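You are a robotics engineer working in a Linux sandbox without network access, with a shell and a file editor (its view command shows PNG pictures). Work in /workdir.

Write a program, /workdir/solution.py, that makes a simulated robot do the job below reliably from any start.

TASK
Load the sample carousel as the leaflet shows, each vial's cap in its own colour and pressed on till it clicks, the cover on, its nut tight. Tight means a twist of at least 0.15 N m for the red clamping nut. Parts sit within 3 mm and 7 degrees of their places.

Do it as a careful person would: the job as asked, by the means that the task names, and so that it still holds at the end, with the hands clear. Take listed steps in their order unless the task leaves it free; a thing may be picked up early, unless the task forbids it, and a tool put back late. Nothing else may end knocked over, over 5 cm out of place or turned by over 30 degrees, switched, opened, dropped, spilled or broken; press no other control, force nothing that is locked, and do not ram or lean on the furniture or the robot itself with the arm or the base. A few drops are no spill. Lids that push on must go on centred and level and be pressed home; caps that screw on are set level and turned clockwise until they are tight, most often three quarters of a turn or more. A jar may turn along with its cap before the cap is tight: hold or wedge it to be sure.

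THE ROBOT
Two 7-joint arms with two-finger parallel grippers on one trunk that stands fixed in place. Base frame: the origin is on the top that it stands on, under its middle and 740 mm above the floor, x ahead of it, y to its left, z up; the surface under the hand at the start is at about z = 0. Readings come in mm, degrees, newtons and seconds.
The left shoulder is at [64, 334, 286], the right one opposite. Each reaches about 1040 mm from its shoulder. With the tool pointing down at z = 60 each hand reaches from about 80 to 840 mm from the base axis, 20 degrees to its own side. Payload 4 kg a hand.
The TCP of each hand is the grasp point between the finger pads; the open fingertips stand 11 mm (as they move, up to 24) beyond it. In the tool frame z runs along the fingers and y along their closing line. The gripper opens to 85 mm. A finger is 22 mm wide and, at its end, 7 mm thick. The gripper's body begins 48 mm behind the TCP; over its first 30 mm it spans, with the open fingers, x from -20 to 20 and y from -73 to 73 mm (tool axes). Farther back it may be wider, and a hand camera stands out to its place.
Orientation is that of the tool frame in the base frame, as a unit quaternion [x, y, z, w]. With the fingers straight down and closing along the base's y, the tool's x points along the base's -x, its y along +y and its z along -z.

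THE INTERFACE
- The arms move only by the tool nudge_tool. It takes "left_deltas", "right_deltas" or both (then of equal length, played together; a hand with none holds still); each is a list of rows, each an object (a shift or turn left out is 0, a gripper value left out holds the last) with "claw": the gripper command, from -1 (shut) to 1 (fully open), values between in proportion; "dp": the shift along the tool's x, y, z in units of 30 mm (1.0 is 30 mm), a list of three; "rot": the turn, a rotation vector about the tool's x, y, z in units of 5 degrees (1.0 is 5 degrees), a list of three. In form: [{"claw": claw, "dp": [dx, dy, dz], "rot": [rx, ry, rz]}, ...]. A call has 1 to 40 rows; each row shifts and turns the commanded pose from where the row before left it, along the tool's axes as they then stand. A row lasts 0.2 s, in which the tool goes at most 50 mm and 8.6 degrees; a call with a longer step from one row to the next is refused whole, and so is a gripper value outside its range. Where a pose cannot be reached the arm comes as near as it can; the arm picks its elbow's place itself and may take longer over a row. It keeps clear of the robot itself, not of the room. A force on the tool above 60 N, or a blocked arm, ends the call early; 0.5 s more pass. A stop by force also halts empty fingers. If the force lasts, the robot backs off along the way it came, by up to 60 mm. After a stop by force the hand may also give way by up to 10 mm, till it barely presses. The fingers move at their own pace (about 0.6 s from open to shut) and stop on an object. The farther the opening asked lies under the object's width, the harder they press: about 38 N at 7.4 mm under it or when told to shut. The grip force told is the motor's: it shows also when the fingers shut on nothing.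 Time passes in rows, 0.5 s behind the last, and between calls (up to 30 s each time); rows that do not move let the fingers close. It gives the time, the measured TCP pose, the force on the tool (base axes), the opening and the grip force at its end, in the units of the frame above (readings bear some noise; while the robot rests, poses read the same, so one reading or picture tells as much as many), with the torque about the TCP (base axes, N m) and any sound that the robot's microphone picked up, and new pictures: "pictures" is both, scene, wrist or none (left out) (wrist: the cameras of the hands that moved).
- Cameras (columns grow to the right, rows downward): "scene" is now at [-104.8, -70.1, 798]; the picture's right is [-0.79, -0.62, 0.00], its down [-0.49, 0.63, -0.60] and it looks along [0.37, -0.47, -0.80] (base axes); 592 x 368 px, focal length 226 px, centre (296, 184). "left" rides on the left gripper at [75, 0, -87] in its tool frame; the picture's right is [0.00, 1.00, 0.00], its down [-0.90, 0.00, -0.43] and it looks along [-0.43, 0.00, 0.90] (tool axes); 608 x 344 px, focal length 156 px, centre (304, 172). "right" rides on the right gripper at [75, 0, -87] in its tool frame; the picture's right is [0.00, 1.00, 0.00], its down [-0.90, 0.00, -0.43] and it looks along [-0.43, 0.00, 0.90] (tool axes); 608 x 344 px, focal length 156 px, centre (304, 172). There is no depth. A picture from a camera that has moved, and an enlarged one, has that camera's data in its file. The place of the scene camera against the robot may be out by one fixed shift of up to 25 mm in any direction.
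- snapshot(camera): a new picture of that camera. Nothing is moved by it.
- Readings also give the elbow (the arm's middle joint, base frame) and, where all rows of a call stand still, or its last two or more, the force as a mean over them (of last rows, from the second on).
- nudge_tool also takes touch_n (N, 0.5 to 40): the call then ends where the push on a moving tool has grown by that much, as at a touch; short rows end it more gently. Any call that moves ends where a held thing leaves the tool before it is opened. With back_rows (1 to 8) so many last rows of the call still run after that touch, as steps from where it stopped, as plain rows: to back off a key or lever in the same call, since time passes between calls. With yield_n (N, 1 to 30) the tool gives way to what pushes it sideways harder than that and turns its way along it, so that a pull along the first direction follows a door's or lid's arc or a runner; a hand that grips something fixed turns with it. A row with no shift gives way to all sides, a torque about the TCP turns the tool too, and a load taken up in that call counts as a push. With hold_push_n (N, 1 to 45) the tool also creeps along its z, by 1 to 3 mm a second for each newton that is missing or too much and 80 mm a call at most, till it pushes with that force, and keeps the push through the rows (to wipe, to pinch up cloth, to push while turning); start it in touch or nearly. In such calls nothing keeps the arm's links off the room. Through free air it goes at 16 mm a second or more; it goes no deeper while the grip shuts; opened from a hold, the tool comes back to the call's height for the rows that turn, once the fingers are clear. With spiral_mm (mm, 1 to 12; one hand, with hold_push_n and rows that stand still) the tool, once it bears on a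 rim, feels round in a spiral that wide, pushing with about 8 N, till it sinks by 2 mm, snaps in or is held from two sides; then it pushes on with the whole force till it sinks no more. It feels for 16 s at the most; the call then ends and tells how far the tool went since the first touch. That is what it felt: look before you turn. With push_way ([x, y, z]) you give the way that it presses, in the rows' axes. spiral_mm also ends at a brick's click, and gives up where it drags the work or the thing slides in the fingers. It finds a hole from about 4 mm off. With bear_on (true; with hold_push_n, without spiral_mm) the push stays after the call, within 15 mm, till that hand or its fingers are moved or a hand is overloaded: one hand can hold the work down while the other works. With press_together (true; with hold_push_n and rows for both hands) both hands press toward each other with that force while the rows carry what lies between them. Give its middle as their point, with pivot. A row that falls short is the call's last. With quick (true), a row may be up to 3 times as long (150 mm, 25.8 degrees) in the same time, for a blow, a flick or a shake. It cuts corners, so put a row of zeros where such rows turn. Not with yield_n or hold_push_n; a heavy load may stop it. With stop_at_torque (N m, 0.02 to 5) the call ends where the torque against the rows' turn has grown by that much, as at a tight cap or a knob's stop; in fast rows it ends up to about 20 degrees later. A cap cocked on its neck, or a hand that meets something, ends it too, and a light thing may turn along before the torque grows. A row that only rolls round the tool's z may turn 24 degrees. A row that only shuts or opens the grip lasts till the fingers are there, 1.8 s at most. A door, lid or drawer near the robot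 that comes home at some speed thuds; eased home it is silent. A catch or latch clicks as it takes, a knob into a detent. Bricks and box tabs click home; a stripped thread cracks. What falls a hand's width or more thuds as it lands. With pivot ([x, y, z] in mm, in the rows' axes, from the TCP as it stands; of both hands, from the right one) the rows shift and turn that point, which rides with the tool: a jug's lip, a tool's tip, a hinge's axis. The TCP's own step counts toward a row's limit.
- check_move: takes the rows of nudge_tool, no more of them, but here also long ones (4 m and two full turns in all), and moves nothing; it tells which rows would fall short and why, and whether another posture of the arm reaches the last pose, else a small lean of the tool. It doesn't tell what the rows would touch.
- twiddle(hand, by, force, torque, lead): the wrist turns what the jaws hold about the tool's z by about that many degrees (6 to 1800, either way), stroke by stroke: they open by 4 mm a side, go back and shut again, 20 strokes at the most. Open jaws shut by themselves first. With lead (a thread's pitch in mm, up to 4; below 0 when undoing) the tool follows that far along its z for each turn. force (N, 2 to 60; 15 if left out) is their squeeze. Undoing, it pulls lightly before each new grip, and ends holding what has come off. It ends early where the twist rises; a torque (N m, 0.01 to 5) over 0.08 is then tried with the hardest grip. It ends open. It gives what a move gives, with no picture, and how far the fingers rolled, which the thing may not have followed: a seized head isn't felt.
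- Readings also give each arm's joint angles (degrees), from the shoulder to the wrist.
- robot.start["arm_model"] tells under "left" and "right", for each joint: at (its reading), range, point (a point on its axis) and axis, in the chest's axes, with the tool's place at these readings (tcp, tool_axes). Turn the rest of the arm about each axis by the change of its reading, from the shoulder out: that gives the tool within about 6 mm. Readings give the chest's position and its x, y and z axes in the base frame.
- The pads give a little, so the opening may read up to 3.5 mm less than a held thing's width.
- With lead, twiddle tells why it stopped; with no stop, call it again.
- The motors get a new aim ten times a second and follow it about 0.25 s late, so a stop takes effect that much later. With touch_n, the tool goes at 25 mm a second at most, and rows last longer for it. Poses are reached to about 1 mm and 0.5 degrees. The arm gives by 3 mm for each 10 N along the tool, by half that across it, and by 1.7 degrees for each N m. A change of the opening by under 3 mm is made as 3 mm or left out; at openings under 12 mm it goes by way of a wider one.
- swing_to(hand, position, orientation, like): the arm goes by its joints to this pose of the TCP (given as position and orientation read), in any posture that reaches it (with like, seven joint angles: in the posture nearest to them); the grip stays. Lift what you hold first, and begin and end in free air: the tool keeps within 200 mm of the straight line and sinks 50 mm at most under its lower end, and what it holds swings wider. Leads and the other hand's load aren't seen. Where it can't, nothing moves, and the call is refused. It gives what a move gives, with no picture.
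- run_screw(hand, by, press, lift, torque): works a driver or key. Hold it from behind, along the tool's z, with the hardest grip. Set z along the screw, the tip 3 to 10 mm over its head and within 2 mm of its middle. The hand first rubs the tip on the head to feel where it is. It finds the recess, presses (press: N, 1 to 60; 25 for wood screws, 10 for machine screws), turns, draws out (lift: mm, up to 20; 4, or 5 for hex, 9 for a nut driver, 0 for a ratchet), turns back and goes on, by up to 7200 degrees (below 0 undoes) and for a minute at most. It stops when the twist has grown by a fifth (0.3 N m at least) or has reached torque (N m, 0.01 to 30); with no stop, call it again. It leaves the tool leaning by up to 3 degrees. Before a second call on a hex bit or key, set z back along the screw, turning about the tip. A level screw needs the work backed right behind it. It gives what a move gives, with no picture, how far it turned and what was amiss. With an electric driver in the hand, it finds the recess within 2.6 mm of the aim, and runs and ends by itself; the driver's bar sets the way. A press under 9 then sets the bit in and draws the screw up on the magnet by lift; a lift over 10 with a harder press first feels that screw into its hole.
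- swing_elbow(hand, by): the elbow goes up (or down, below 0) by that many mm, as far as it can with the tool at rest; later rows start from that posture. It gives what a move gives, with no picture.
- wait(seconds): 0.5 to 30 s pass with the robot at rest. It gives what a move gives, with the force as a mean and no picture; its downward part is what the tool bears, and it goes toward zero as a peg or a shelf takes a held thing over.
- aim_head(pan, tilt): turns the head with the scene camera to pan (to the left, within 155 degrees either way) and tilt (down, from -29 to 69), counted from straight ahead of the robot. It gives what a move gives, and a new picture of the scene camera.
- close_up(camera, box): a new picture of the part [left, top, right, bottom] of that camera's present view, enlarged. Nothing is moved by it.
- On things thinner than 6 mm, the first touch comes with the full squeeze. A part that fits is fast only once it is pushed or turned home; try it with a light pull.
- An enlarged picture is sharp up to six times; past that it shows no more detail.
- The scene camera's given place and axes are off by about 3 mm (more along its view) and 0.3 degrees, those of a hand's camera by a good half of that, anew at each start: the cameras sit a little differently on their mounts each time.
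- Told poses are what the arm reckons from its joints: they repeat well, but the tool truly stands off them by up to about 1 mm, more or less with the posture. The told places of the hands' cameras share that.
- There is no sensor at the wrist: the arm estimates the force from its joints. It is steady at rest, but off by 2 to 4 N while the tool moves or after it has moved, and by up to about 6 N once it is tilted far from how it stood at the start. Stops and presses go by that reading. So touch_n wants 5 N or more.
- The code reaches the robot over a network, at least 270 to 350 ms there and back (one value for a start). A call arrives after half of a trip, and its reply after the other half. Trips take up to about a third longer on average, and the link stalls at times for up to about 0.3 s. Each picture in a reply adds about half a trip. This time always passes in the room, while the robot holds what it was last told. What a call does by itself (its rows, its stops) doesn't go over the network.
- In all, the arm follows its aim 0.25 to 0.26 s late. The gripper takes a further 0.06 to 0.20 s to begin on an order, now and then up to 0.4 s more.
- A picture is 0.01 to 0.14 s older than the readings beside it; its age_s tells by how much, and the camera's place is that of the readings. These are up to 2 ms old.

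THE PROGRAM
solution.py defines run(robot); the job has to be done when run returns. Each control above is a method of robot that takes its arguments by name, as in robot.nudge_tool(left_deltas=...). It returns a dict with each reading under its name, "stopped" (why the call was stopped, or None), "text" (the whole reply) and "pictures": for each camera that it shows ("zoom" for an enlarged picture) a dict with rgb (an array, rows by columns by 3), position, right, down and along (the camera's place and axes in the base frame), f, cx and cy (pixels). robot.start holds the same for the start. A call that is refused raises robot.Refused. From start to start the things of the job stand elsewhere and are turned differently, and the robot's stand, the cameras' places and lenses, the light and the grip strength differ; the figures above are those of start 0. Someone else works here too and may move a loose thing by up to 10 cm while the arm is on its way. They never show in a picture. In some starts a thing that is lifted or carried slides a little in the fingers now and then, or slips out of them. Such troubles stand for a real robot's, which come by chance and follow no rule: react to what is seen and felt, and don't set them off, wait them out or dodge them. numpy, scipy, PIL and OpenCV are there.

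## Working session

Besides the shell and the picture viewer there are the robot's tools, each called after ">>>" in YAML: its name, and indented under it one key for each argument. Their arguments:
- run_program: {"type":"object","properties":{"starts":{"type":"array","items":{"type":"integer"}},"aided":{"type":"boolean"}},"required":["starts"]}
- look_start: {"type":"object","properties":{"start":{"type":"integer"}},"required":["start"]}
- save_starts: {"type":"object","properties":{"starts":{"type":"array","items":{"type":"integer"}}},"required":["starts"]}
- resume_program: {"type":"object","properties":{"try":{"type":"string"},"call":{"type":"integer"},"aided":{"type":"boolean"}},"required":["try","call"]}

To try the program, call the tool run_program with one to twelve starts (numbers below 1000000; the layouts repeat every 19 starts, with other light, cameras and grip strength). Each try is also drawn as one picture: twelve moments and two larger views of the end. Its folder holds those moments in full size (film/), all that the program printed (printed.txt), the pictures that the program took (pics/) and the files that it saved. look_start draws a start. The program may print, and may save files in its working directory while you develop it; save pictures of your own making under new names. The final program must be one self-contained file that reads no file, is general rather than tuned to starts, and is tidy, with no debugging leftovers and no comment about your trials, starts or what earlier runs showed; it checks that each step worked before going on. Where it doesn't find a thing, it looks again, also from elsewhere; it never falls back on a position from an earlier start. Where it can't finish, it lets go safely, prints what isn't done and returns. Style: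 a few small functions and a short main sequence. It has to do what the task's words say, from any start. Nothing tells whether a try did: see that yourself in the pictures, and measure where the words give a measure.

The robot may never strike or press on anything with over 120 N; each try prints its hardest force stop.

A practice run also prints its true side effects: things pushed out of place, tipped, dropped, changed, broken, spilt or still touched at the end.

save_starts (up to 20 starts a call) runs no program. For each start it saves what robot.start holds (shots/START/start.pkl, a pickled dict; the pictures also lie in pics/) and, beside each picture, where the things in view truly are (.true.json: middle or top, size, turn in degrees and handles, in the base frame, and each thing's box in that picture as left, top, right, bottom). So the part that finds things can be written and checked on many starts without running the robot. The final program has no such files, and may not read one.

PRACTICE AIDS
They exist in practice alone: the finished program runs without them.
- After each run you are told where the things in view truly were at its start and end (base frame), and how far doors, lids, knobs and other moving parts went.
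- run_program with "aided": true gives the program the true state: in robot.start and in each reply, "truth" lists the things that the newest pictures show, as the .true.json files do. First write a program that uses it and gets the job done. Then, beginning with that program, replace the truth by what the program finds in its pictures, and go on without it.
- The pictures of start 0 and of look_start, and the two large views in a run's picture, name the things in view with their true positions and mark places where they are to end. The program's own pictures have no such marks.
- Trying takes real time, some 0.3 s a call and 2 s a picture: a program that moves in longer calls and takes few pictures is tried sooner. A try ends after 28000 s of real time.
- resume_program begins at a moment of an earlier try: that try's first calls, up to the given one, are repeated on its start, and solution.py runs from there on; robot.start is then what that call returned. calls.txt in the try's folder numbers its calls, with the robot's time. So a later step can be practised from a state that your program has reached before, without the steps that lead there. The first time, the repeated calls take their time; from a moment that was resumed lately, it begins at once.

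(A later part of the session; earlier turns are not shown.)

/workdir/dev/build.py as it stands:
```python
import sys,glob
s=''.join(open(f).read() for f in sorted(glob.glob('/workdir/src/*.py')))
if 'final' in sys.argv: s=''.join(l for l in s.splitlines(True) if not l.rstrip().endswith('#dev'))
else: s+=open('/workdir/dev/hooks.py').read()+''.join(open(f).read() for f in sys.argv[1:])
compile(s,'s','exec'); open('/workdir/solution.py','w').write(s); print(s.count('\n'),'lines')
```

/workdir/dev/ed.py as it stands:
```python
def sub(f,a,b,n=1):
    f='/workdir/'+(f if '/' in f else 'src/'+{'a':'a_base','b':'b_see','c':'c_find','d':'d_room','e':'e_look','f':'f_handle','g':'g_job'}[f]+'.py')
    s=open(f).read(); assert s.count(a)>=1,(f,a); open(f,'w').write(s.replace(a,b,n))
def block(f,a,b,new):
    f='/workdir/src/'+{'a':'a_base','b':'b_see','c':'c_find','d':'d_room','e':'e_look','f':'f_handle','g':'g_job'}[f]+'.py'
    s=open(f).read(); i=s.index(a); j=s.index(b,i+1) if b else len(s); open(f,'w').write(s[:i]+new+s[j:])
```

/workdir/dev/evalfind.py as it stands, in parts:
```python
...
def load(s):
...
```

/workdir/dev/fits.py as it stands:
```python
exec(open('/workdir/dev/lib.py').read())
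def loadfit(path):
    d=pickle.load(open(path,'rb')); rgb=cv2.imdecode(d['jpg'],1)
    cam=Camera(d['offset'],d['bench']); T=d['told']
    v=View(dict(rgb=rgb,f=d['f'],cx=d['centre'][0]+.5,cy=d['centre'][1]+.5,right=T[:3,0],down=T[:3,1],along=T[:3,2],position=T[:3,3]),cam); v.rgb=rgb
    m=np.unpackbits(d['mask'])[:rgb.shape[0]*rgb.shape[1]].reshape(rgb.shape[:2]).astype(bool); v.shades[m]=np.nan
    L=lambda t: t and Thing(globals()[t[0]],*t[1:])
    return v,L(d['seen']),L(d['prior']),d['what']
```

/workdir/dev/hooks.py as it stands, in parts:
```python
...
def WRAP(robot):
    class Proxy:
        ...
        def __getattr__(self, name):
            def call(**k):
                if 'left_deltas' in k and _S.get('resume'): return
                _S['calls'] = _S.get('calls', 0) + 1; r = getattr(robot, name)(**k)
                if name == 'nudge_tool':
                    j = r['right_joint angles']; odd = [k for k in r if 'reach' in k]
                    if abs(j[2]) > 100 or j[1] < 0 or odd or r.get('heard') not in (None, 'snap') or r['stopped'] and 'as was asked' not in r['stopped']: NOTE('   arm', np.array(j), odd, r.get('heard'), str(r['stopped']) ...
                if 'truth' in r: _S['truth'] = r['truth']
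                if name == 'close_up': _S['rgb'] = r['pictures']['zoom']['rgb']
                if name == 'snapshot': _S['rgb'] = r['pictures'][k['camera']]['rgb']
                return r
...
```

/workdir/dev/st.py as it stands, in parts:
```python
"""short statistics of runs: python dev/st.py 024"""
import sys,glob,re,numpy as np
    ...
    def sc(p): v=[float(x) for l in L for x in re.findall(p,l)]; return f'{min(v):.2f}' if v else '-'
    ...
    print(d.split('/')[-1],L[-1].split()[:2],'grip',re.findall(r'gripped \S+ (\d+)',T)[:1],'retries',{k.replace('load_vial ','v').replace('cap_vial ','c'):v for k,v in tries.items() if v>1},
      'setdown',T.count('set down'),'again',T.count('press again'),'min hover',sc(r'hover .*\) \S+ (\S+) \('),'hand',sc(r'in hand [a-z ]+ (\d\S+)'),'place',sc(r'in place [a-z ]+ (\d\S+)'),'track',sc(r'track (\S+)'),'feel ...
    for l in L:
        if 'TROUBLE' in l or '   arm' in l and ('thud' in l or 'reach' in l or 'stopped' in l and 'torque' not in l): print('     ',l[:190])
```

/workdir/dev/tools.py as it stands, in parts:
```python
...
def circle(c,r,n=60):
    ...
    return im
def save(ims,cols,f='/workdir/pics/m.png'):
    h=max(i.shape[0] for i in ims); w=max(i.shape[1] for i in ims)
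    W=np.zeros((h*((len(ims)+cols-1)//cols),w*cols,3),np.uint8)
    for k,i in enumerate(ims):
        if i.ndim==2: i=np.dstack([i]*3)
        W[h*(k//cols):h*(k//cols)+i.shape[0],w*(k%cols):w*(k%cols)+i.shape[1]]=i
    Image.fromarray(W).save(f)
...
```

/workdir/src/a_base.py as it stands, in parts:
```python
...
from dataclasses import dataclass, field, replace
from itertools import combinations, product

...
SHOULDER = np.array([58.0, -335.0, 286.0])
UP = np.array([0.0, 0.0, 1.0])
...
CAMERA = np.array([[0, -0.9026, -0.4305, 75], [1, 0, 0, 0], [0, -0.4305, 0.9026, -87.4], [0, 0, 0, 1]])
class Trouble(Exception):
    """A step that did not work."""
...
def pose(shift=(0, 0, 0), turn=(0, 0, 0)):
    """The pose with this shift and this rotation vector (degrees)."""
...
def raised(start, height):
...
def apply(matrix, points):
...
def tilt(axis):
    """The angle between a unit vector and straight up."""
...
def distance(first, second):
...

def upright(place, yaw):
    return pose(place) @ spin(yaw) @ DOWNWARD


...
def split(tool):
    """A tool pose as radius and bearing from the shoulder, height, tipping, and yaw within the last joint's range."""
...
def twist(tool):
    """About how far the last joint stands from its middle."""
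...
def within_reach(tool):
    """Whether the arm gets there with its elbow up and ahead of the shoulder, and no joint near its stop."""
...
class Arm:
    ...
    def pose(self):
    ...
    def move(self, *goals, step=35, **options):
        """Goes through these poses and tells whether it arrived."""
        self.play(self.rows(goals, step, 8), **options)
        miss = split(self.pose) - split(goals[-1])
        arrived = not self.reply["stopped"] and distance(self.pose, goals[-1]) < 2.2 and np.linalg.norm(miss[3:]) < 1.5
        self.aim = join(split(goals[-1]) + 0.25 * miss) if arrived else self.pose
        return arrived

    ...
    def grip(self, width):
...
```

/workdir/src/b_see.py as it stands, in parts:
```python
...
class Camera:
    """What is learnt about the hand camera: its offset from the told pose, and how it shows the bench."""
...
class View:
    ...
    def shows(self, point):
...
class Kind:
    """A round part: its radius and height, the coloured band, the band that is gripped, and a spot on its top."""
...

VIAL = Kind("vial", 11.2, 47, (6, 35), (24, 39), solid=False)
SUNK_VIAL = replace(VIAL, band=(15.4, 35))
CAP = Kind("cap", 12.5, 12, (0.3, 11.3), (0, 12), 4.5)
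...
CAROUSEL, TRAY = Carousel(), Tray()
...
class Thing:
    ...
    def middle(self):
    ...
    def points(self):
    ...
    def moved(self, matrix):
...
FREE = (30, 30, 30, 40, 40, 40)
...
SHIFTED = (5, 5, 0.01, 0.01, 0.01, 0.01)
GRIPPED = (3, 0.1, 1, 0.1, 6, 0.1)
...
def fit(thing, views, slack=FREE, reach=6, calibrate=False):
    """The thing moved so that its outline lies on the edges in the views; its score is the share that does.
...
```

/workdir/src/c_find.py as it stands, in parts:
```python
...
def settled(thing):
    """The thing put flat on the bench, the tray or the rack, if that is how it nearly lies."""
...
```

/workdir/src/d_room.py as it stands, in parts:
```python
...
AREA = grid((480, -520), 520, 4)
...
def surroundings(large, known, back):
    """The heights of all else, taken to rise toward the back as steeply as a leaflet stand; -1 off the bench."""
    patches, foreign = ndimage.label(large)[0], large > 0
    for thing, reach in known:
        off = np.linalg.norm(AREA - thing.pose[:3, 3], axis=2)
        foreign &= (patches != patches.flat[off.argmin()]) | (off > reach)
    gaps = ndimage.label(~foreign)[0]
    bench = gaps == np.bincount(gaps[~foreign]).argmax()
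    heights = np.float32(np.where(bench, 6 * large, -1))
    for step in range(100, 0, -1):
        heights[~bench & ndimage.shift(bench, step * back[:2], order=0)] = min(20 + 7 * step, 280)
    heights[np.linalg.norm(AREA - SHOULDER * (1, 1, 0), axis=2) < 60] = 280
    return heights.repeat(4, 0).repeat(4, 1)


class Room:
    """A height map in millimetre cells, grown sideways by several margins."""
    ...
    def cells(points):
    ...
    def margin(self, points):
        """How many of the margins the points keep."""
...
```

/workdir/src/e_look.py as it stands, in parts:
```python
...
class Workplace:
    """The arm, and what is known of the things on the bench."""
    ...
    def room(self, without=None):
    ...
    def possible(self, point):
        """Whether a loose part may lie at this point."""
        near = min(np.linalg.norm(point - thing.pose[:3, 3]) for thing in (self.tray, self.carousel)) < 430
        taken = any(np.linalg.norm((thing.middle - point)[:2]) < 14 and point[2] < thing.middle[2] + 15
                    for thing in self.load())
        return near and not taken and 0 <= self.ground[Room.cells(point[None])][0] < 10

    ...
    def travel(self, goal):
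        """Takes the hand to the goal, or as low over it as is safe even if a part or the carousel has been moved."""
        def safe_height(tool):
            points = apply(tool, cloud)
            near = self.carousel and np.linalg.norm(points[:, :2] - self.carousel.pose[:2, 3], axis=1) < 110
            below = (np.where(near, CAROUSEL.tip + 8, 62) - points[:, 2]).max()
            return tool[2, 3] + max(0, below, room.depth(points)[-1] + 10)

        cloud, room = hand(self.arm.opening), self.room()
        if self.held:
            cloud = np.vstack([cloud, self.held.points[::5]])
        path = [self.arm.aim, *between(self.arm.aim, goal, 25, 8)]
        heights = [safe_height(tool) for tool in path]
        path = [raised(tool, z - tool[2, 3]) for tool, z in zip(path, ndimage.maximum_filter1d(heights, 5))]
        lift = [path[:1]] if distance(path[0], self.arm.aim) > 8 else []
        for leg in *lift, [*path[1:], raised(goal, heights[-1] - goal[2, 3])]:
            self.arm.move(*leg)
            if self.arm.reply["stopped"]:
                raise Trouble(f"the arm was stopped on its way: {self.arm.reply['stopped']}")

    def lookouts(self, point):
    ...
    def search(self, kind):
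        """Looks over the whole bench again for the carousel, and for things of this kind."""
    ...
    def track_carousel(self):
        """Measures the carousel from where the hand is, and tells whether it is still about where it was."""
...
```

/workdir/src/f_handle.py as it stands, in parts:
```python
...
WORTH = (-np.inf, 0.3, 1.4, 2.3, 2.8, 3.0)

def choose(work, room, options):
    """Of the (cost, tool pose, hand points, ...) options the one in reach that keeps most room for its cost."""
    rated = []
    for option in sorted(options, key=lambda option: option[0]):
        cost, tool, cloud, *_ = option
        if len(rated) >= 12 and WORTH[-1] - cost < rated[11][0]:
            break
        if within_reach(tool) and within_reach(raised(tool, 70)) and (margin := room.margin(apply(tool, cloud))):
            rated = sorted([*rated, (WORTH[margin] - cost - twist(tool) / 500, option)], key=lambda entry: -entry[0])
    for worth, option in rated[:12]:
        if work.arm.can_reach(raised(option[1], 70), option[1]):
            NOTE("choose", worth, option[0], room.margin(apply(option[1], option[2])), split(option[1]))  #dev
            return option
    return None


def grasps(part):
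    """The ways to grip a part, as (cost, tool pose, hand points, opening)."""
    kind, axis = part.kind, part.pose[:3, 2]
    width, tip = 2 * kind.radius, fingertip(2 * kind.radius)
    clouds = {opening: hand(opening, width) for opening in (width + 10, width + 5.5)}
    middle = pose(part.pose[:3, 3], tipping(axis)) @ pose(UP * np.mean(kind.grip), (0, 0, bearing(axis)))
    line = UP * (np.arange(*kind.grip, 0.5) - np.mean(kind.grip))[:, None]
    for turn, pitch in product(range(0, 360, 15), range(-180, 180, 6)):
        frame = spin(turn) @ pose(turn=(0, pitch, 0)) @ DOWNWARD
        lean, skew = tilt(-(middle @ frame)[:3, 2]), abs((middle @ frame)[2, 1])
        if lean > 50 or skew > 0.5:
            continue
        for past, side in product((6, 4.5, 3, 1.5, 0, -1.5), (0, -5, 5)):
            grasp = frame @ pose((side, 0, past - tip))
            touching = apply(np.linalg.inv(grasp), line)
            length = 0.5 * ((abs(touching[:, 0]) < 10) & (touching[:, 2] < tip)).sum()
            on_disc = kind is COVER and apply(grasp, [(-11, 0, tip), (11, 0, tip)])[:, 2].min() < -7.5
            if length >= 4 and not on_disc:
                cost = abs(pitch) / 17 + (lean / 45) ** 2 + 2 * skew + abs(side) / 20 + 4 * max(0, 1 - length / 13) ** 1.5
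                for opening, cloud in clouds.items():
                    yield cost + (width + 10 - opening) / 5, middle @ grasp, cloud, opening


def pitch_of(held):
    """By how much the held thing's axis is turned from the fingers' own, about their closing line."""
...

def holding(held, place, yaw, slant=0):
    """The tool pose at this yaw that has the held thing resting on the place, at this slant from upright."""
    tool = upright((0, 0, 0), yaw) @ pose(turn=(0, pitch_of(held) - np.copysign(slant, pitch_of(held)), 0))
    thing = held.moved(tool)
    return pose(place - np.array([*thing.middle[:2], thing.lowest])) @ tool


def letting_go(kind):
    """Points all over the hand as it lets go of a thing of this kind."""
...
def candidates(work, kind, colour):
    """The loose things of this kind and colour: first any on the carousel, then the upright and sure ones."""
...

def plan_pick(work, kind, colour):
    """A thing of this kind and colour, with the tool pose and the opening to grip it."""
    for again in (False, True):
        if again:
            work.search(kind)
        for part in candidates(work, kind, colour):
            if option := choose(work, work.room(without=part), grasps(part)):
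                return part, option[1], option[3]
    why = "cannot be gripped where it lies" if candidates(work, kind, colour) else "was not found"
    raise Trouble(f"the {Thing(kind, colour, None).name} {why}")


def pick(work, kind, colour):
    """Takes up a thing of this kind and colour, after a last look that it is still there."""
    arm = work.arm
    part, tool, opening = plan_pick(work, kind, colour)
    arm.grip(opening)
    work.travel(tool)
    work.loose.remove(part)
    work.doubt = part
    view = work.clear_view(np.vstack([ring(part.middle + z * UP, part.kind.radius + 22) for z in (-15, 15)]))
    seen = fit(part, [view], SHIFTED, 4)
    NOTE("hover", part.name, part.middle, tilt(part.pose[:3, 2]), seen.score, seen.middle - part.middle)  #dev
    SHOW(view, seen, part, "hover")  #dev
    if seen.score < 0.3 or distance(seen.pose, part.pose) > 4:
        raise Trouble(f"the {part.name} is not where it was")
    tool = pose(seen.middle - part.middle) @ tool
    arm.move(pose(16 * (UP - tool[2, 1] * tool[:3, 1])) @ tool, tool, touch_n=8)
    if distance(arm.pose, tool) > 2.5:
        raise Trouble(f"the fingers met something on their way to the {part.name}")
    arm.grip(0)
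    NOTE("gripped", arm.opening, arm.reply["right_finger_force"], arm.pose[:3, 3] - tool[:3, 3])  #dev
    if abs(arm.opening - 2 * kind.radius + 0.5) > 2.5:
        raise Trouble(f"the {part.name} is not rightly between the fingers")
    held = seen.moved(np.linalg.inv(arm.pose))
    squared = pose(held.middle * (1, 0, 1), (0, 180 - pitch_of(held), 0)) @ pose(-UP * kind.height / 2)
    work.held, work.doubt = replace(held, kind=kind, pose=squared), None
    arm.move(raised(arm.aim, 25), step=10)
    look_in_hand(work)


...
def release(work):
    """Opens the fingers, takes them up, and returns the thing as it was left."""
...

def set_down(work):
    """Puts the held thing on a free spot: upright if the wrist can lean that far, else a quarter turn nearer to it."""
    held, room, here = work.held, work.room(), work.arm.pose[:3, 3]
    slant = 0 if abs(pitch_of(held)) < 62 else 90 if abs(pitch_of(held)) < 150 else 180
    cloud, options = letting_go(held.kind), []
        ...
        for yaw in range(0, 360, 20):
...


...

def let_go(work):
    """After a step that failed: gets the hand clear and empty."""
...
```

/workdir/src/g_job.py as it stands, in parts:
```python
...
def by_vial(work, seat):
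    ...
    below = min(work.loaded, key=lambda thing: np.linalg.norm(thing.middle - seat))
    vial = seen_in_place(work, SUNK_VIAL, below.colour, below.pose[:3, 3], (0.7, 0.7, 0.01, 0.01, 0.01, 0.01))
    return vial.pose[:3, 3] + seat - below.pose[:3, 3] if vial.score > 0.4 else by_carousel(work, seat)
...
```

```bash
cd /workdir; cat dev/evalfind.py; ls runs | grep 020
```

```text
exec(open('/workdir/dev/lib.py').read())
import time,warnings; warnings.simplefilter('ignore')
def load(s):
    D=pickle.load(open(glob.glob(f'/workdir/runs/020_start{s}/data.pkl')[0],'rb')); cam=Camera(D['offset'],D['bench'])
    D['tr']=Thing(TRAY,None,D['tray']); D['V']=[(c,[mkview(p,cam) for p in ps]) for c,ps in D['looks']]; D['cam']=cam; return D
def ev(s):
    D=load(s); t0=time.time(); P=[]
    for c,V in D['V']: P+=find_parts(V,c,[pose(p) for p in apply(D['tr'].pose,TRAY.holes+6*UP)],lambda p:D['ground'][tuple(((p[:2]-AREA[0,0,:2]+2)/4).astype(int))]<10 and np.linalg.norm((p-D['carousel'][:3,3])[:2])>75)
    P=distinct(P); out=''; used=set(); errs={'vial':[],'cap':[]}
    for t in D['truth']:
        if 'vial' not in t['name'] and 'cap' not in t['name']: continue
        n=t['name'].replace('snap ',''); m=[p for p in P if p.name==n and np.linalg.norm(p.middle-t['centre'])<15]
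        if not m: out+=f'\n {s} MISS {n} {t["centre"]} {t["tilt"]}'; continue
        p=m[0]; used.add(id(p)); e=p.middle-t['centre']; dt=tilt(p.pose[:3,2])-t['tilt']; errs[p.kind.name].append([*e,dt,p.score])
        if np.linalg.norm(e)>2.3 or abs(dt)>5 or p.score<.6: out+=f'\n {s} off {n} {t["centre"]} tilt {t["tilt"]} {e.round(1)} {dt:.0f} {p.score:.2f}'
    for p in P:
        if id(p) not in used: out+=f'\n {s} FALSE {p.name} {p.middle.round()} {tilt(p.pose[:3,2]):.0f} {p.score:.2f}'
    return out,errs,time.time()-t0,[(p.kind.name,p.kind.band,p.colour,p.pose,p.score) for p in P]
if __name__=='__main__':
    from multiprocessing import Pool
    S=[int(a) for a in sys.argv[1:]] or [38,43,44,45,48,49,51,53]; R=Pool(2).map(ev,S)
    L=''.join(r[0] for r in R).strip().split('\n'); print('\n'.join(L[:28])); print(len(L),'lines; time',np.mean([r[2] for r in R]).round())
    for k in ('vial','cap'):
        e=np.array(sum((r[1][k] for r in R),[])); print(k,len(e),'median',np.median(e,0),'mad*1.5',1.5*np.median(abs(e-np.median(e,0)),0))
    pickle.dump(dict(zip(S,[r[3] for r in R])),open('/tmp/found.pkl','wb'))

020_start38
020_start43
020_start44
020_start45
020_start48
020_start49
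020_start51
020_start53
```

```bash
cd /workdir; cat > /tmp/t.py <<'E'
exec(open('/workdir/dev/evalfind.py').read().split("if __name__")[0])
out=[]
for s in [38,43,44,45,48,49,51,53]:
    D=load(s)
    for t in D['truth']:
        if 'vial' in t['name'] and 'white' not in t['name'] and t['tilt']<2 and t['centre'][2]<26:
            c=np.array(t['centre'],float); col=t['name'].split()[0]
            for spot,V in D['V']:
                if np.linalg.norm((c-spot)[:2])<70 and all(v.shows(c) for v in V):
                    r=[]
                    for band in ((6,35),(6.4,34.6),(5.9,34.1)):
                        f=fit(Thing(replace(VIAL,band=band,radius=11.2 if band[0]==6 else 11.1),col,pose([*c[:2],c[2]-23.5])),V,FREE,3); r+=[f.middle[2]-c[2],f.score]
                    out.append(r); print(s,t['name'],c,np.round(r,2))
print(np.median(out,0))
E
OMP_NUM_THREADS=1 python /tmp/t.py 2>&1 | grep -v Warn | tail -30
```

```text
38 blue vial [ 351. -285.   24.] [-1.34  0.82 -1.31  0.86 -0.82  0.86]
38 blue vial [ 351. -285.   24.] [-1.    0.77 -1.39  0.83 -0.89  0.83]
38 orange vial [ 249. -393.   24.] [-0.74  0.68 -1.49  0.83 -1.    0.83]
43 orange vial [ 302. -359.   24.] [-2.21  0.78 -2.54  0.85 -2.04  0.85]
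44 orange vial [ 282. -369.   24.] [-0.76  0.69 -1.68  0.83 -1.18  0.83]
45 orange vial [ 354. -319.   24.] [-0.91  0.74 -1.55  0.84 -1.05  0.85]
45 orange vial [ 354. -319.   24.] [-0.87  0.72 -1.61  0.82 -1.11  0.82]
45 orange vial [ 275. -371.   24.] [-1.    0.74 -1.55  0.85 -1.05  0.85]
49 orange vial [ 345. -309.   24.] [-1.21  0.59 -1.26  0.67 -0.77  0.67]
49 orange vial [ 307. -333.   24.] [ 0.26  0.61 -0.78  0.71 -0.28  0.71]
51 blue vial [ 295. -361.   24.] [ 0.49  0.59 -0.46  0.67  0.04  0.67]
53 orange vial [ 358. -308.   24.] [-0.77  0.76 -1.35  0.81 -0.84  0.81]
[-0.89  0.73 -1.44  0.83 -0.95  0.83]
```

```bash
cd /workdir; cat > /tmp/t.py <<'E'
exec(open('/workdir/dev/fits.py').read())
import warnings; warnings.simplefilter('ignore')
F=[loadfit(p) for p in sorted(glob.glob('runs/024_start[1249]/fit*.pkl')) if pickle.load(open(p,'rb'))['seen'][0] in('VIAL','SUNK_VIAL')]
def rep(name,R): R=np.array(R); print(name,len(R),'mean',R.mean(0),'sd',R.std(0))
for band,r in (((6,35),11.2),((5.64,33.84),11.1)):
  for white in (False,True):
    R=[];H=[];last=None
    for v,seen,prior,what in F:
        if (prior.colour=='white')!=white or prior.kind is not VIAL: continue
        t=replace(prior,kind=replace(VIAL,band=band,radius=r))
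        if what=='hover':
            s=fit(t,[v],SHIFTED,4); d=(v.pose[:3,3]-t.middle)*(1,1,0); d/=np.linalg.norm(d); e=s.middle-t.middle; H.append([e@d,e@np.cross(UP,d),s.score])
        if what=='hand':
            s=fit(t,[v],GRIPPED,3); R.append([*(s.middle-t.middle),pitch_of(s)-pitch_of(t),pitch_of(s),s.score]) if last=='hover' else None
        last=what
    rep(f'{band} {white} hover',H); rep('   hand',R)
for band,r in (((15.4,35),11.2),((15.4,33.84),11.1),((14.5,33.84),11.1),((16.5,33.84),11.1),((13.5,33.84),11.1)):
  for masked in (False,True):
    H=[]
    for i,(v,seen,prior,what) in enumerate(F):
        if prior.kind is not SUNK_VIAL or (v.pose[2,3]<172)!=masked: continue
        t=replace(prior,kind=replace(VIAL,band=band,radius=r)); s=fit(t,[v],(.7,.7,.01,.01,.01,.01),3); d=(v.pose[:3,3]-t.middle)*(1,1,0); d/=np.linalg.norm(d); e=s.middle-t.middle; H.append([e@d,e@np.cross(UP,d),s.score,v.pose[2,3]])
    if H: rep(f'{band} {masked} sunk',H)
E
OMP_NUM_THREADS=1 python /tmp/t.py 2>&1 | grep -v Warn | tail -30
```

```text
(6, 35) False hover 7 mean [-0.2   0.33  0.69] sd [0.26 0.22 0.06]
   hand 7 mean [ 0.07  0.    0.53  1.91 -0.81  0.8 ] sd [0.21 0.01 0.13 0.21 2.78 0.03]
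(6, 35) True hover 0 mean nan sd nan
   hand 0 mean nan sd nan
(5.64, 33.84) False hover 7 mean [-0.16  0.32  0.85] sd [0.25 0.22 0.03]
   hand 7 mean [-0.07  0.    0.27  0.87 -1.85  0.81] sd [0.22 0.01 0.11 0.14 2.93 0.03]
(5.64, 33.84) True hover 0 mean nan sd nan
   hand 0 mean nan sd nan
(15.4, 35) False sunk 71 mean [  0.36   0.09   0.69 178.49] sd [0.25 0.16 0.13 5.91]
(15.4, 35) True sunk 17 mean [  0.21  -0.     0.55 166.72] sd [0.24 0.18 0.1  7.24]
(15.4, 33.84) False sunk 71 mean [  0.32   0.1    0.73 178.49] sd [0.26 0.2  0.13 5.91]
(15.4, 33.84) True sunk 17 mean [  0.33   0.     0.65 166.72] sd [0.2  0.24 0.09 7.24]
(14.5, 33.84) False sunk 71 mean [  0.26   0.1    0.7  178.49] sd [0.26 0.2  0.11 5.91]
(14.5, 33.84) True sunk 17 mean [  0.19   0.02   0.56 166.72] sd [0.21 0.23 0.08 7.24]
(16.5, 33.84) False sunk 71 mean [  0.38   0.09   0.74 178.49] sd [0.26 0.2  0.15 5.91]
(16.5, 33.84) True sunk 17 mean [  0.41  -0.     0.71 166.72] sd [0.27 0.24 0.13 7.24]
(13.5, 33.84) False sunk 71 mean [  0.19   0.11   0.64 178.49] sd [0.27 0.2  0.13 5.91]
(13.5, 33.84) True sunk 17 mean [  0.14   0.03   0.55 166.72] sd [0.25 0.22 0.09 7.24]
```

```bash
cd /workdir; cat > /tmp/t.py <<'E'
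exec(open('/workdir/dev/fits.py').read())
def state(path):
    d=pickle.load(open(path,'rb')); L=lambda t: t and Thing(globals()[t[0]],*t[1:])
    w=Workplace.__new__(Workplace); w.camera=Camera(d['offset'],d['bench']); w.ground=d['ground'].repeat(4,0).repeat(4,1)
    for k in ('carousel','tray','held','doubt'): setattr(w,k,L(d[k]))
    w.loose,w.loaded=list(map(L,d['loose'])),list(map(L,d['loaded'])); return w
ims=[]
for p in ['024_start11/state0098','024_start13/state0267','024_start6/state0143']:
    w=state('runs/'+p+'.pkl'); m=w.room().maps[...,0]
    im=cv2.applyColorMap(np.uint8(np.clip(np.sqrt(np.maximum(m,0))*22,0,255)),cv2.COLORMAP_VIRIDIS); im[m<0]=(60,60,60)
    c=tuple(int(v) for v in (SHOULDER[:2]-AREA[0,0,:2])[::-1])
    for r in (300,450,620): cv2.circle(im,c,r,(255,255,255),1)
    ims.append(cv2.resize(im[::-1,::-1],None,fx=.6,fy=.6,interpolation=cv2.INTER_AREA))
cv2.imwrite('pics/m.png',np.hstack(ims))
E
OMP_NUM_THREADS=1 python /tmp/t.py 2>&1 | tail; ls runs/024_start6/state*; sed -n '/^def state/,/return w/p' /tmp/t.py >> dev/fits.py
```

```text
runs/024_start6/state0001.pkl
runs/024_start6/state0052.pkl
runs/024_start6/state0074.pkl
runs/024_start6/state0097.pkl
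runs/024_start6/state0120.pkl
runs/024_start6/state0143.pkl
runs/024_start6/state0196.pkl
runs/024_start6/state0219.pkl
runs/024_start6/state0242.pkl
runs/024_start6/state0267.pkl
runs/024_start6/state0292.pkl
runs/024_start6/state0317.pkl
runs/024_start6/state0350.pkl
runs/024_start6/state0375.pkl
runs/024_start6/state0400.pkl
runs/024_start6/state0425.pkl
runs/024_start6/state0454.pkl
runs/024_start6/state0502.pkl
```

View /workdir/pics/m.png

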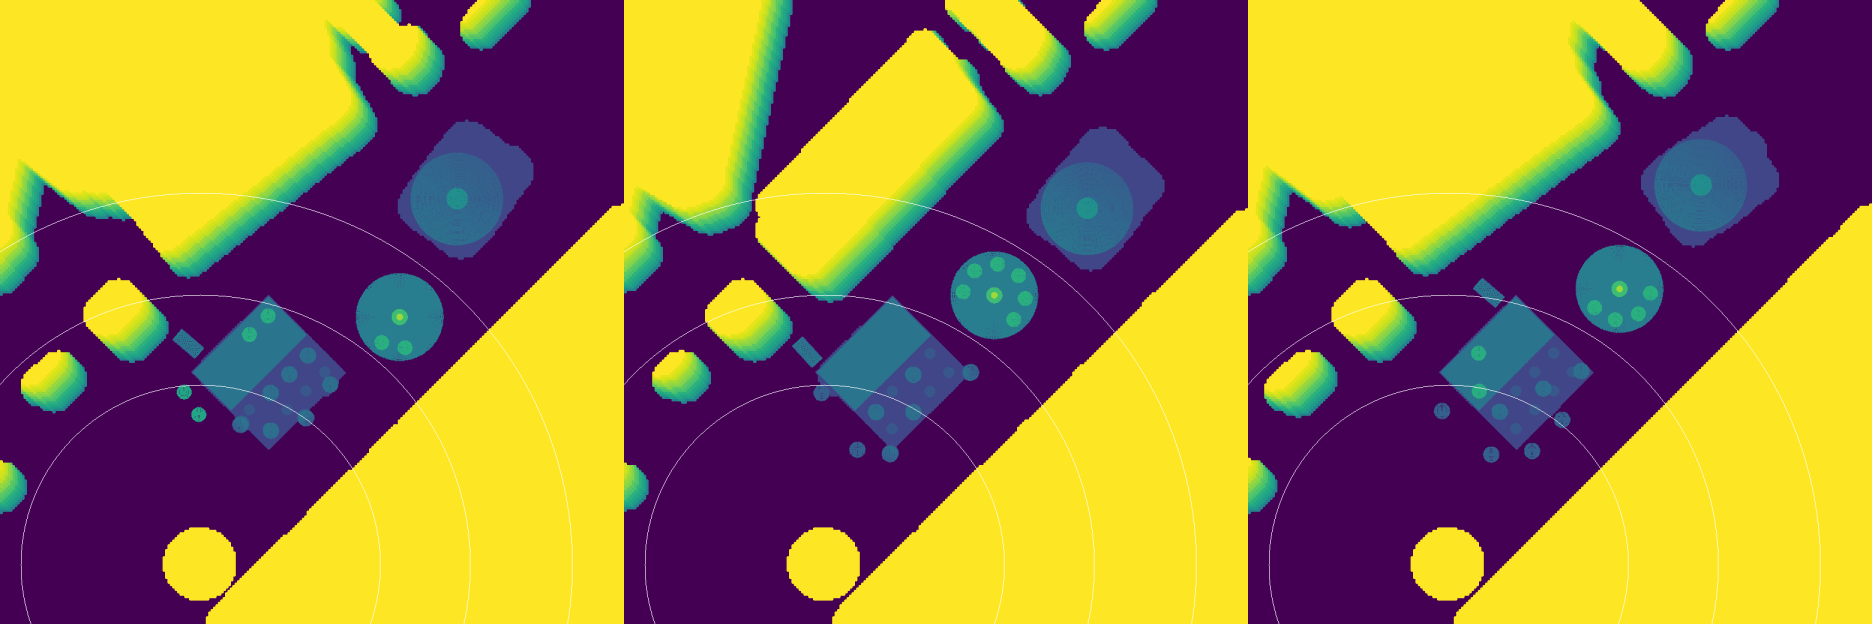

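```bash
cd /workdir; cat > /tmp/t.py <<'E'
exec(open('/workdir/dev/fits.py').read())
w=state('runs/024_start11/state0098.pkl'); g=w.ground[::4,::4]
print(g[::20,::20]); print(w.tray.pose)
E
OMP_NUM_THREADS=1 python /tmp/t.py 2>&1 | tail -22; grep -n "off the bench" -B2 -A14 src/d_room.py | head -5
```

```text
[[255. 255. 255. 255. 255. 255. 255. 255. 255.   0.   0.   0.   0.]
 [255. 255. 255. 255. 255. 255. 255. 255.   0. 280.   0.   0.   0.]
 [255. 255. 255. 255. 255. 255. 255.   0.   0.   0.   0.   0.   0.]
 [255. 255. 255. 255. 255. 255.   0.   0.   0.   0.   0.   0.   0.]
 [255. 255. 255. 255. 255.   0.   0.   0.   0.   0.   0.   0.   0.]
 [255. 255. 255. 255.   0.   0.   6.   6.   6.   0.   0.   0. 118.]
 [255. 255. 255.   0.   6.   6.   0.   6.   6.   0.  76.   0.   0.]
 [255. 255.   0.   0.   0.   6.   0.   0.   0.   0.   0.   0.   0.]
 [255.   0.   0.   6.   6.   0.   0.   0.  41. 118.   0.   0.   0.]
 [  0.   0.   0.   6.   6.   0.   0.  55. 146. 237. 280. 146.   0.]
 [  0.   0.   0.   6.   0.   0.  76. 167. 258. 280. 280. 280. 280.]
 [  0.   0.   0.   0.   0.   0. 188. 279. 280. 280. 280. 280. 280.]
 [  0.   0.   0.  41.  76. 209. 111. 280. 280. 280. 280. 255. 255.]]
[[   0.71    0.71   -0.    377.57]
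 [  -0.71    0.71    0.   -449.4 ]
 [   0.     -0.      1.      0.  ]
 [   0.      0.      0.      1.  ]]
35-
36-def surroundings(large, known, back):
37:    """The heights of all else, taken to rise toward the back as steeply as a leaflet stand; -1 off the bench."""
38-    patches, foreign = ndimage.label(large)[0], large > 0
39-    for thing, reach in known:
```

```bash
cd /workdir; ls -ld --time-style=full-iso runs/02[1-4]_* | awk '{print $7,$9}'; ls -l --time-style=full-iso solution.py; grep -h "choose" runs/024_*/log.txt | wc -l; grep -h "in hand \(cover\|nut\)" runs/024_*/log.txt | awk '{print $5,$NF}' | tr '\n' ';'; du -sh runs; df -h /workdir | tail -1
```

```text
08:54:21.185680463 runs/021_start0
08:51:06.229689218 runs/021_start18
08:48:59.317694918 runs/021_start7
09:53:04.429522238 runs/022_start0
09:52:13.149524541 runs/022_start3
09:52:22.949524101 runs/022_start5
09:16:31.301620729 runs/022_start7
10:24:23.669437844 runs/023_start5
10:37:20.289402966 runs/023_start7
10:58:50.729345014 runs/024_start1
11:00:12.361341348 runs/024_start10
11:02:54.929334047 runs/024_start11
10:57:57.665347397 runs/024_start12
11:05:20.121327527 runs/024_start13
10:57:35.689348384 runs/024_start2
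10:58:14.449346643 runs/024_start4
10:59:07.317344269 runs/024_start6
10:59:11.465344083 runs/024_start8
11:00:15.961341187 runs/024_start9
-rw-r--r-- 1 agent agent 64752 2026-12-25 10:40:04.389802180 +0000 solution.py
290
cover 11.79;cover 11.86;nut 28.96;nut 30.20;cover -0.79;cover -0.79;nut 10.46;nut 10.72;cover 5.59;cover 5.62;nut 25.21;nut 22.98;cover 5.49;cover 5.47;nut 31.02;nut 32.07;cover 5.65;cover 5.67;nut 29.45;nut 29.43;cover 11.66;cover 11.74;nut 30.16;nut 31.88;cover 5.55;cover 5.85;nut 29.46;nut 22.24;cover 5.85;cover 5.86;nut 23.67;nut 22.88;2.7G	runs
/dev/vda        252G  4.1G   78G   5% /
```

```bash
cd /workdir; cp -r src /tmp/src_024; cat > /tmp/e.py <<'E'
exec(open('/workdir/dev/ed.py').read())
sub('b','VIAL = Kind("vial", 11.2, 47, (6, 35), (24, 39), solid=False)','VIAL = Kind("vial", 11.1, 47, (5.6, 33.8), (24, 39), solid=False)')
sub('b','band=(15.4, 35)','band=(15.4, 33.8)')
sub('d','''as steeply as a leaflet stand; -1 off the bench."""''','''as steeply as a leaflet stand."""''')
sub('d','np.float32(np.where(bench, 6 * large, -1))','np.float32(np.where(bench, 6 * large, 12))')
sub('e','and 0 <= self.ground[Room.cells(point[None])][0] < 10','and self.ground[Room.cells(point[None])][0] < 10')
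sub('a','from itertools import','from heapq import heapify, heappop, heappush\nfrom itertools import')
sub('e','''        """Takes the hand to the goal, or as low over it as is safe even if a part or the carousel has been moved."""''',
'''        """Takes the hand as low over the goal as is safe even if things have been moved; tells if it got there."""''')
sub('e','''        for leg in *lift, [*path[1:], raised(goal, heights[-1] - goal[2, 3])]:
            self.arm.move(*leg)
            if self.arm.reply["stopped"]:
                raise Trouble(f"the arm was stopped on its way: {self.arm.reply['stopped']}")
''','''        end = raised(goal, heights[-1] - goal[2, 3])
        for leg in *lift, [*path[1:], end]:
            self.arm.move(*leg)
            if self.arm.reply["stopped"]:
                raise Trouble(f"the arm was stopped on its way: {self.arm.reply['stopped']}")
        return alike(self.arm.pose, end, 6, 3)
''')
sub('a','''def upright(place, yaw):''','''def alike(first, second, length, angle):
    """Whether two poses differ by less than this length and this angle."""
    turn = Rotation.from_matrix(first[:3, :3].T @ second[:3, :3]).magnitude()
    return distance(first, second) < length and np.degrees(turn) < angle


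def upright(place, yaw):''')
sub('a','''        miss = split(self.pose) - split(goals[-1])
        arrived = not self.reply["stopped"] and distance(self.pose, goals[-1]) < 2.2 and np.linalg.norm(miss[3:]) < 1.5
''','''        miss = split(self.pose) - split(goals[-1])
        arrived = not self.reply["stopped"] and alike(self.pose, goals[-1], 2.2, 1.5)
''')
block('f','def choose(','def grasps(','''def go_to_best(work, room, options):
    """Goes over the (cost, tool pose, hand points, ...) option that keeps most room for its cost, and returns it."""
    queue, failed = [(option[0] - WORTH[-1], i, False, option) for i, option in enumerate(options)], []
    heapify(queue)
    while queue and len(failed) < 15:
        _, i, rated, option = heappop(queue)
        cost, tool, cloud, *_ = option
        if not rated:
            if within_reach(tool) and within_reach(raised(tool, 70)) and (margin := room.margin(apply(tool, cloud))):
                heappush(queue, (cost + twist(tool) / 500 - WORTH[margin], i, True, option))
        elif not any(alike(tool, other, 50, 14) for other in failed):
            NOTE("choose", cost, room.margin(apply(tool, cloud)), split(tool), len(failed))  #dev
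            if work.arm.can_reach(raised(tool, 70), tool) and work.travel(tool):
                return option
            failed.append(tool)
    return None


def detours(kind, pitch):
    """How many times a thing that is held at this pitch has to be set down before it can go to its place."""
    limits = [(-21, 15), (-52, 70), (-142, 142)] if kind.name == "vial" else [(-52, 52), (-142, 142)]
    return sum(not low < pitch < high for low, high in limits)


''')
sub('f','''        if lean > 50 or skew > 0.5:
            continue
''','''        if lean > 50 or skew > 0.5:
            continue
        label_hidden = kind.name == "vial" and 15 < pitch < 55
        effort = min(abs(pitch), 45) / 17 + 2 * (detours(kind, pitch) + label_hidden + skew) + (lean / 45) ** 2
''')
sub('f','''cost = abs(pitch) / 17 + (lean / 45) ** 2 + 2 * skew + abs(side) / 20 + 4 * max(0, 1 - length / 13) ** 1.5''','''cost = effort + abs(side) / 20 + 4 * max(0, 1 - length / 13) ** 1.5''')
sub('f','''def holding(held''','''def pitched(held, pitch):
    """The held thing set square between the fingers, at this pitch."""
    return replace(held, pose=pose(held.middle * (1, 0, 1), (0, 180 - pitch, 0)) @ pose(-UP * held.kind.height / 2))


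def holding(held''')
block('f','def plan_pick(','    work.loose.remove(part)','''def go_to_part(work, kind, colour):
    """Goes over a thing of this kind and colour, and returns it with the tool pose and the opening to grip it."""
    for again in (False, True):
        if again:
            work.search(kind)
        for part in candidates(work, kind, colour):
            if option := go_to_best(work, work.room(without=part), grasps(part)):
                return part, option[1], option[3]
    why = "cannot be gripped where it lies" if candidates(work, kind, colour) else "was not found"
    raise Trouble(f"the {Thing(kind, colour, None).name} {why}")


def pick(work, kind, colour):
    """Takes up a thing of this kind and colour, after a last look that it is still there."""
    arm = work.arm
    part, tool, opening = go_to_part(work, kind, colour)
    arm.grip(opening)
''')
sub('f','''    held = seen.moved(np.linalg.inv(arm.pose))
    squared = pose(held.middle * (1, 0, 1), (0, 180 - pitch_of(held), 0)) @ pose(-UP * kind.height / 2)
    work.held, work.doubt = replace(held, kind=kind, pose=squared), None
''','''    held = replace(seen, kind=kind).moved(np.linalg.inv(arm.pose))
    work.held, work.doubt = pitched(held, pitch_of(held)), None
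''')
block('f','def set_down(','def let_go(','''def resting_places(work, room, slant, gap):
    """The ways to put the held thing on the bench at this slant, best where it can then be gripped with a lean."""
    held, cloud = work.held, letting_go(work.held.kind)
    free = 4 * ndimage.distance_transform_edt(room.maps[::4, ::4, 0] == 0) - held.points[:, 1].max()
    spots = [(spot, np.linalg.norm(spot - work.arm.pose[:3, 3]) / 300 + 8 / space)
             for spot, space in zip(AREA[::6, ::6].reshape(-1, 3), free[::6, ::6].flat)
             if space > 20 and 260 < np.linalg.norm((spot - SHOULDER)[:2]) < 620 and spot[1] < -120]
    regripped = pitched(held, slant - 30 if pitch_of(held) > 0 else 45 - slant)
    for yaw in range(0, 360, 20):
        tool, after = holding(held, gap * UP, yaw, slant), holding(regripped, 10 * UP, yaw, slant)
        both = np.vstack([cloud, apply(np.linalg.inv(tool) @ after, cloud)])
        for spot, cost in spots:
            yield cost + 5, pose(spot) @ tool, cloud
            if slant and within_reach(pose(spot) @ after):
                yield cost, pose(spot) @ tool, both


def set_down(work):
    """Puts the held thing on a free spot: upright if the hand can lean that far, else a quarter turn nearer to it."""
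    arm, held, room = work.arm, work.held, work.room()
    gaps = {slant: max(0, 2.5 - apply(holding(held, 0 * UP, 0, slant), letting_go(held.kind))[:, 2].min())
            for slant in (0, 90, 180)}
    slant = min(gaps, key=lambda slant: gaps[slant] + slant / 18)
    option = go_to_best(work, room, resting_places(work, room, slant, gaps[slant]))
    if not option:
        raise Trouble(f"there is no free spot for the {held.name}")
    arm.move(raised(option[1], -25), touch_n=6)
    NOTE("set down", slant, gaps[slant], bool(arm.reply["stopped"]), arm.pose[:3, 3] - option[1][:3, 3])  #dev
    if not arm.reply["stopped"] or distance(arm.pose, option[1]) > 15:
        raise Trouble(f"the {held.name} has not come down on the bench")
    thing = release(work)
    work.loose.append(settled(replace(thing, pose=raised(thing.pose, -thing.lowest))))


def go_to_seat(work, seat):
    """Takes the held thing over its seat, a point in the carousel's frame, and returns the hand's yaw if it can."""
    if detours(work.held.kind, pitch_of(work.held)):
        return None
    place, middle, cloud = apply(work.carousel.pose, seat), work.carousel.pose[:3, 3], letting_go(work.held.kind)
    tools = {yaw: holding(work.held, place, yaw) for yaw in range(0, 360, 6)}
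    options = [(np.linalg.norm((apply(tool, CAMERA[:3, 3]) - middle)[:2]) / 100, tool, cloud, yaw)
               for yaw, tool in tools.items()]
    option = go_to_best(work, work.room(), options)
    return option and option[3]


def fetch(work, kind, colour, seat):
    """Brings a thing over its seat and returns the hand's yaw; sets it down and grips anew as often as that takes."""
    for _ in range(6):
        if not work.held:
            pick(work, kind, colour)
        yaw = go_to_seat(work, seat)
        if yaw is None:
            set_down(work)
        elif work.track_carousel():
            return yaw
        else:
            work.search(CAROUSEL)
    raise Trouble(f"the {Thing(kind, colour, None).name} could not be brought to its place")


''')
E
python /tmp/e.py; cat > /tmp/t.py <<'E'
exec(open('/workdir/dev/fits.py').read())
import time
def NOTE(*a): print('    ',*a)
class FakeArm:
    opening=30
    def can_reach(s,*g): return True
def sim(path,kind,colour):
    w=state('runs/'+path+'.pkl'); w.ground[w.ground==255]=12; w.arm=FakeArm(); w.arm.pose=upright((400,-450,100),180)
    def travel(t): w.arm.pose=t; return True
    w.travel=travel; print(path)
    for it in range(5):
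        t0=time.time(); part,tool,op=go_to_part(w,kind,colour); w.loose.remove(part); held=replace(part,kind=kind).moved(np.linalg.inv(tool)); w.held=held=pitched(held,pitch_of(held))
        print('  pick',part.middle,round(tilt(part.pose[:3,2])),'pitch',round(pitch_of(held)),held.middle,round(time.time()-t0,1))
        if not detours(kind,pitch_of(held)): break
        t0=time.time(); room=w.room()
        gaps = {slant: max(0, 2.5 - apply(holding(held, 0 * UP, 0, slant), letting_go(held.kind))[:, 2].min()) for slant in (0, 90, 180)}
        slant = min(gaps, key=lambda slant: gaps[slant] + slant / 18)
        o=go_to_best(w,room,resting_places(w,room,slant,gaps[slant])); th=held.moved(o[1]); w.loose.append(settled(replace(th,pose=raised(th.pose,-th.lowest))))
        print('  down',slant,gaps,th.middle,round(time.time()-t0,1))
if __name__=='__main__':
  sim('024_start11/state0098',VIAL,'blue'); sim('024_start13/state0267',VIAL,'orange'); sim('024_start6/state0143',VIAL,'green'); sim('024_start13/state0097',VIAL,'blue')
E
cp /tmp/t.py dev/plan.py; OMP_NUM_THREADS=1 python /tmp/t.py 2>&1 | tail -60
```

```text
024_start11/state0098
     choose 6.647058823529411 5 [ 373.01    3.87 -253.3    -0.      0.      0.     49.35] 0
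  pick [ 424.95 -315.87   11.2 ] 90 pitch -90 [ 8.   0.  21.5] 0.5
     choose 0.5866110733506317 5 [ 294.65   18.22 -253.4    -0.     -0.      0.    140.  ] 0
  down 90 {0: np.float64(81.0), 90: 0, 180: np.float64(47.00000000000002)} [ 344.  -248.    11.1] 0.4
     choose 4.931503267973856 5 [ 290.14   19.69 -255.26  -15.43  -18.39    0.    320.  ] 0
  pick [ 344.  -248.    11.1] 90 pitch 66 [-7.31  0.   24.75] 0.2
     choose 5.24106372535475 5 [ 276.17   26.59 -245.76  -42.42  -50.56    0.    140.  ] 0
  down 0 {0: 0, 90: 0, 180: np.float64(216.75474851719093)} [ 320.  -224.    23.5] 0.1
     choose 0.0 5 [ 284.54   22.96 -236.      0.     -0.     -0.    195.  ] 0
  pick [ 320.  -224.    23.5] 0 pitch 0 [ 0.   0.  26.5] 0.3
024_start13/state0267
     choose 6.807058823529411 5 [ 355.89    4.7  -257.21   12.17  -13.26   -0.    222.56] 0
  pick [ 411.01 -307.39   11.2 ] 90 pitch 108 [-7.61  0.   16.03] 0.4
     choose 0.4894402061138819 5 [ 293.55   12.   -256.8   -15.59   -9.      0.    120.  ] 0
  down 90 {0: np.float64(131.00053093590267), 90: np.float64(0.5055260358953362), 180: np.float64(62.72312781840925)} [ 344.   -272.     11.61] 0.3
     choose 4.931503267973855 5 [ 298.34    9.36 -255.26   20.78   12.      0.    120.  ] 0
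  pick [ 344.  -272.    11.1] 90 pitch 66 [-7.31  0.   24.75] 0.2
     choose 5.33342283393018 5 [ 281.31   15.59 -245.76  -42.42  -50.56    0.    140.  ] 0
  down 0 {0: 0, 90: 0, 180: np.float64(216.75474851719088)} [ 344.  -272.    23.5] 0.1
     choose 0.0 5 [ 292.86   12.42 -236.      0.     -0.     -0.    210.  ] 0
  pick [ 344.  -272.    23.5] 0 pitch 0 [ 0.   0.  26.5] 0.4
024_start6/state0143
     choose 6.664836601307189 5 [ 460.41   -7.95 -256.4     4.56   -3.9    -0.    229.47] 0
  pick [ 510.04 -403.31   11.2 ] 90 pitch 96 [-7.96  0.   17.66] 0.3
     choose 0.3558958235312166 5 [ 461.25   -7.76 -256.5    -5.2    -3.      0.    120.  ] 0
  down 90 {0: np.float64(62.126873694032405), 90: 0, 180: np.float64(86.6239971749844)} [ 512.  -392.    11.1] 0.4
     choose 4.931503267973855 5 [ 467.87   -8.79 -255.26   20.78   12.      0.    120.  ] 0
  pick [ 512.  -392.    11.1] 90 pitch 66 [-7.31  0.   24.75] 0.2
     choose 5.451026871035998 5 [ 442.65   -6.49 -245.76   57.16   33.      0.    300.  ] 0
  down 0 {0: 0, 90: 0, 180: np.float64(216.7547485171907)} [ 488.  -368.    23.5] 0.3
     choose 0.0 5 [ 431.26   -4.39 -236.      0.     -0.     -0.    180.  ] 0
  pick [ 488.  -368.    23.5] 0 pitch 0 [ 0.   0.  26.5] 0.3
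024_start13/state0097
     choose 4.650213629894388 5 [ 396.83  -24.21 -235.17   -1.26    2.19    0.    209.77] 0
  pick [ 412.66 -501.88   26.43] 69 pitch 66 [-7.31  0.   24.75] 0.2
     choose 5.737017273797257 5 [ 430.11  -44.54 -245.76  -65.    -11.46    0.    100.  ] 0
  down 0 {0: 0, 90: 0, 180: np.float64(216.75474851719093)} [ 368.  -656.    23.5] 0.3
     choose 0.0 5 [ 446.25  -46.   -236.      0.     -0.     -0.    135.  ] 0
  pick [ 368.  -656.    23.5] 0 pitch 0 [ 0.   0.  26.5] 0.4
```

```bash
cd /workdir; python - <<'E'
exec(open('/workdir/dev/ed.py').read())
sub('dev/hooks.py',"if abs(j[2]) > 100 or j[1] < 0 or odd","if r['right_elbow'][2] < 330 or abs(j[2]) > 120 or j[1] < 0 or odd")
sub('dev/hooks.py',"NOTE('   arm', np.array(j), odd,","NOTE('   arm', np.array(j), 'elbow', r['right_elbow'][2], 'reach' if odd else '',")
sub('dev/st.py',"if 'TROUBLE' in l or '   arm' in l and ('thud' in l or 'reach' in l or 'stopped' in l and 'torque' not in l): print('     ',l[:190])","""if 'TROUBLE' in l or '   arm' in l and ('thud' in l or 'reach' in l or 'stopped' in l and 'torque' not in l):
            n=globals().get('n'+d,0); globals()['n'+d]=n+1
            if n<8: print('     ',re.sub(r'\\([-\\d. ]+\\) elbow','',l)[:140])""")
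sub('dev/st.py',"""'setdown',""","""'elbow',sc(r'elbow (\\S+)'),'setdown',""")
E
python dev/build.py
```

```text
1402 lines
```

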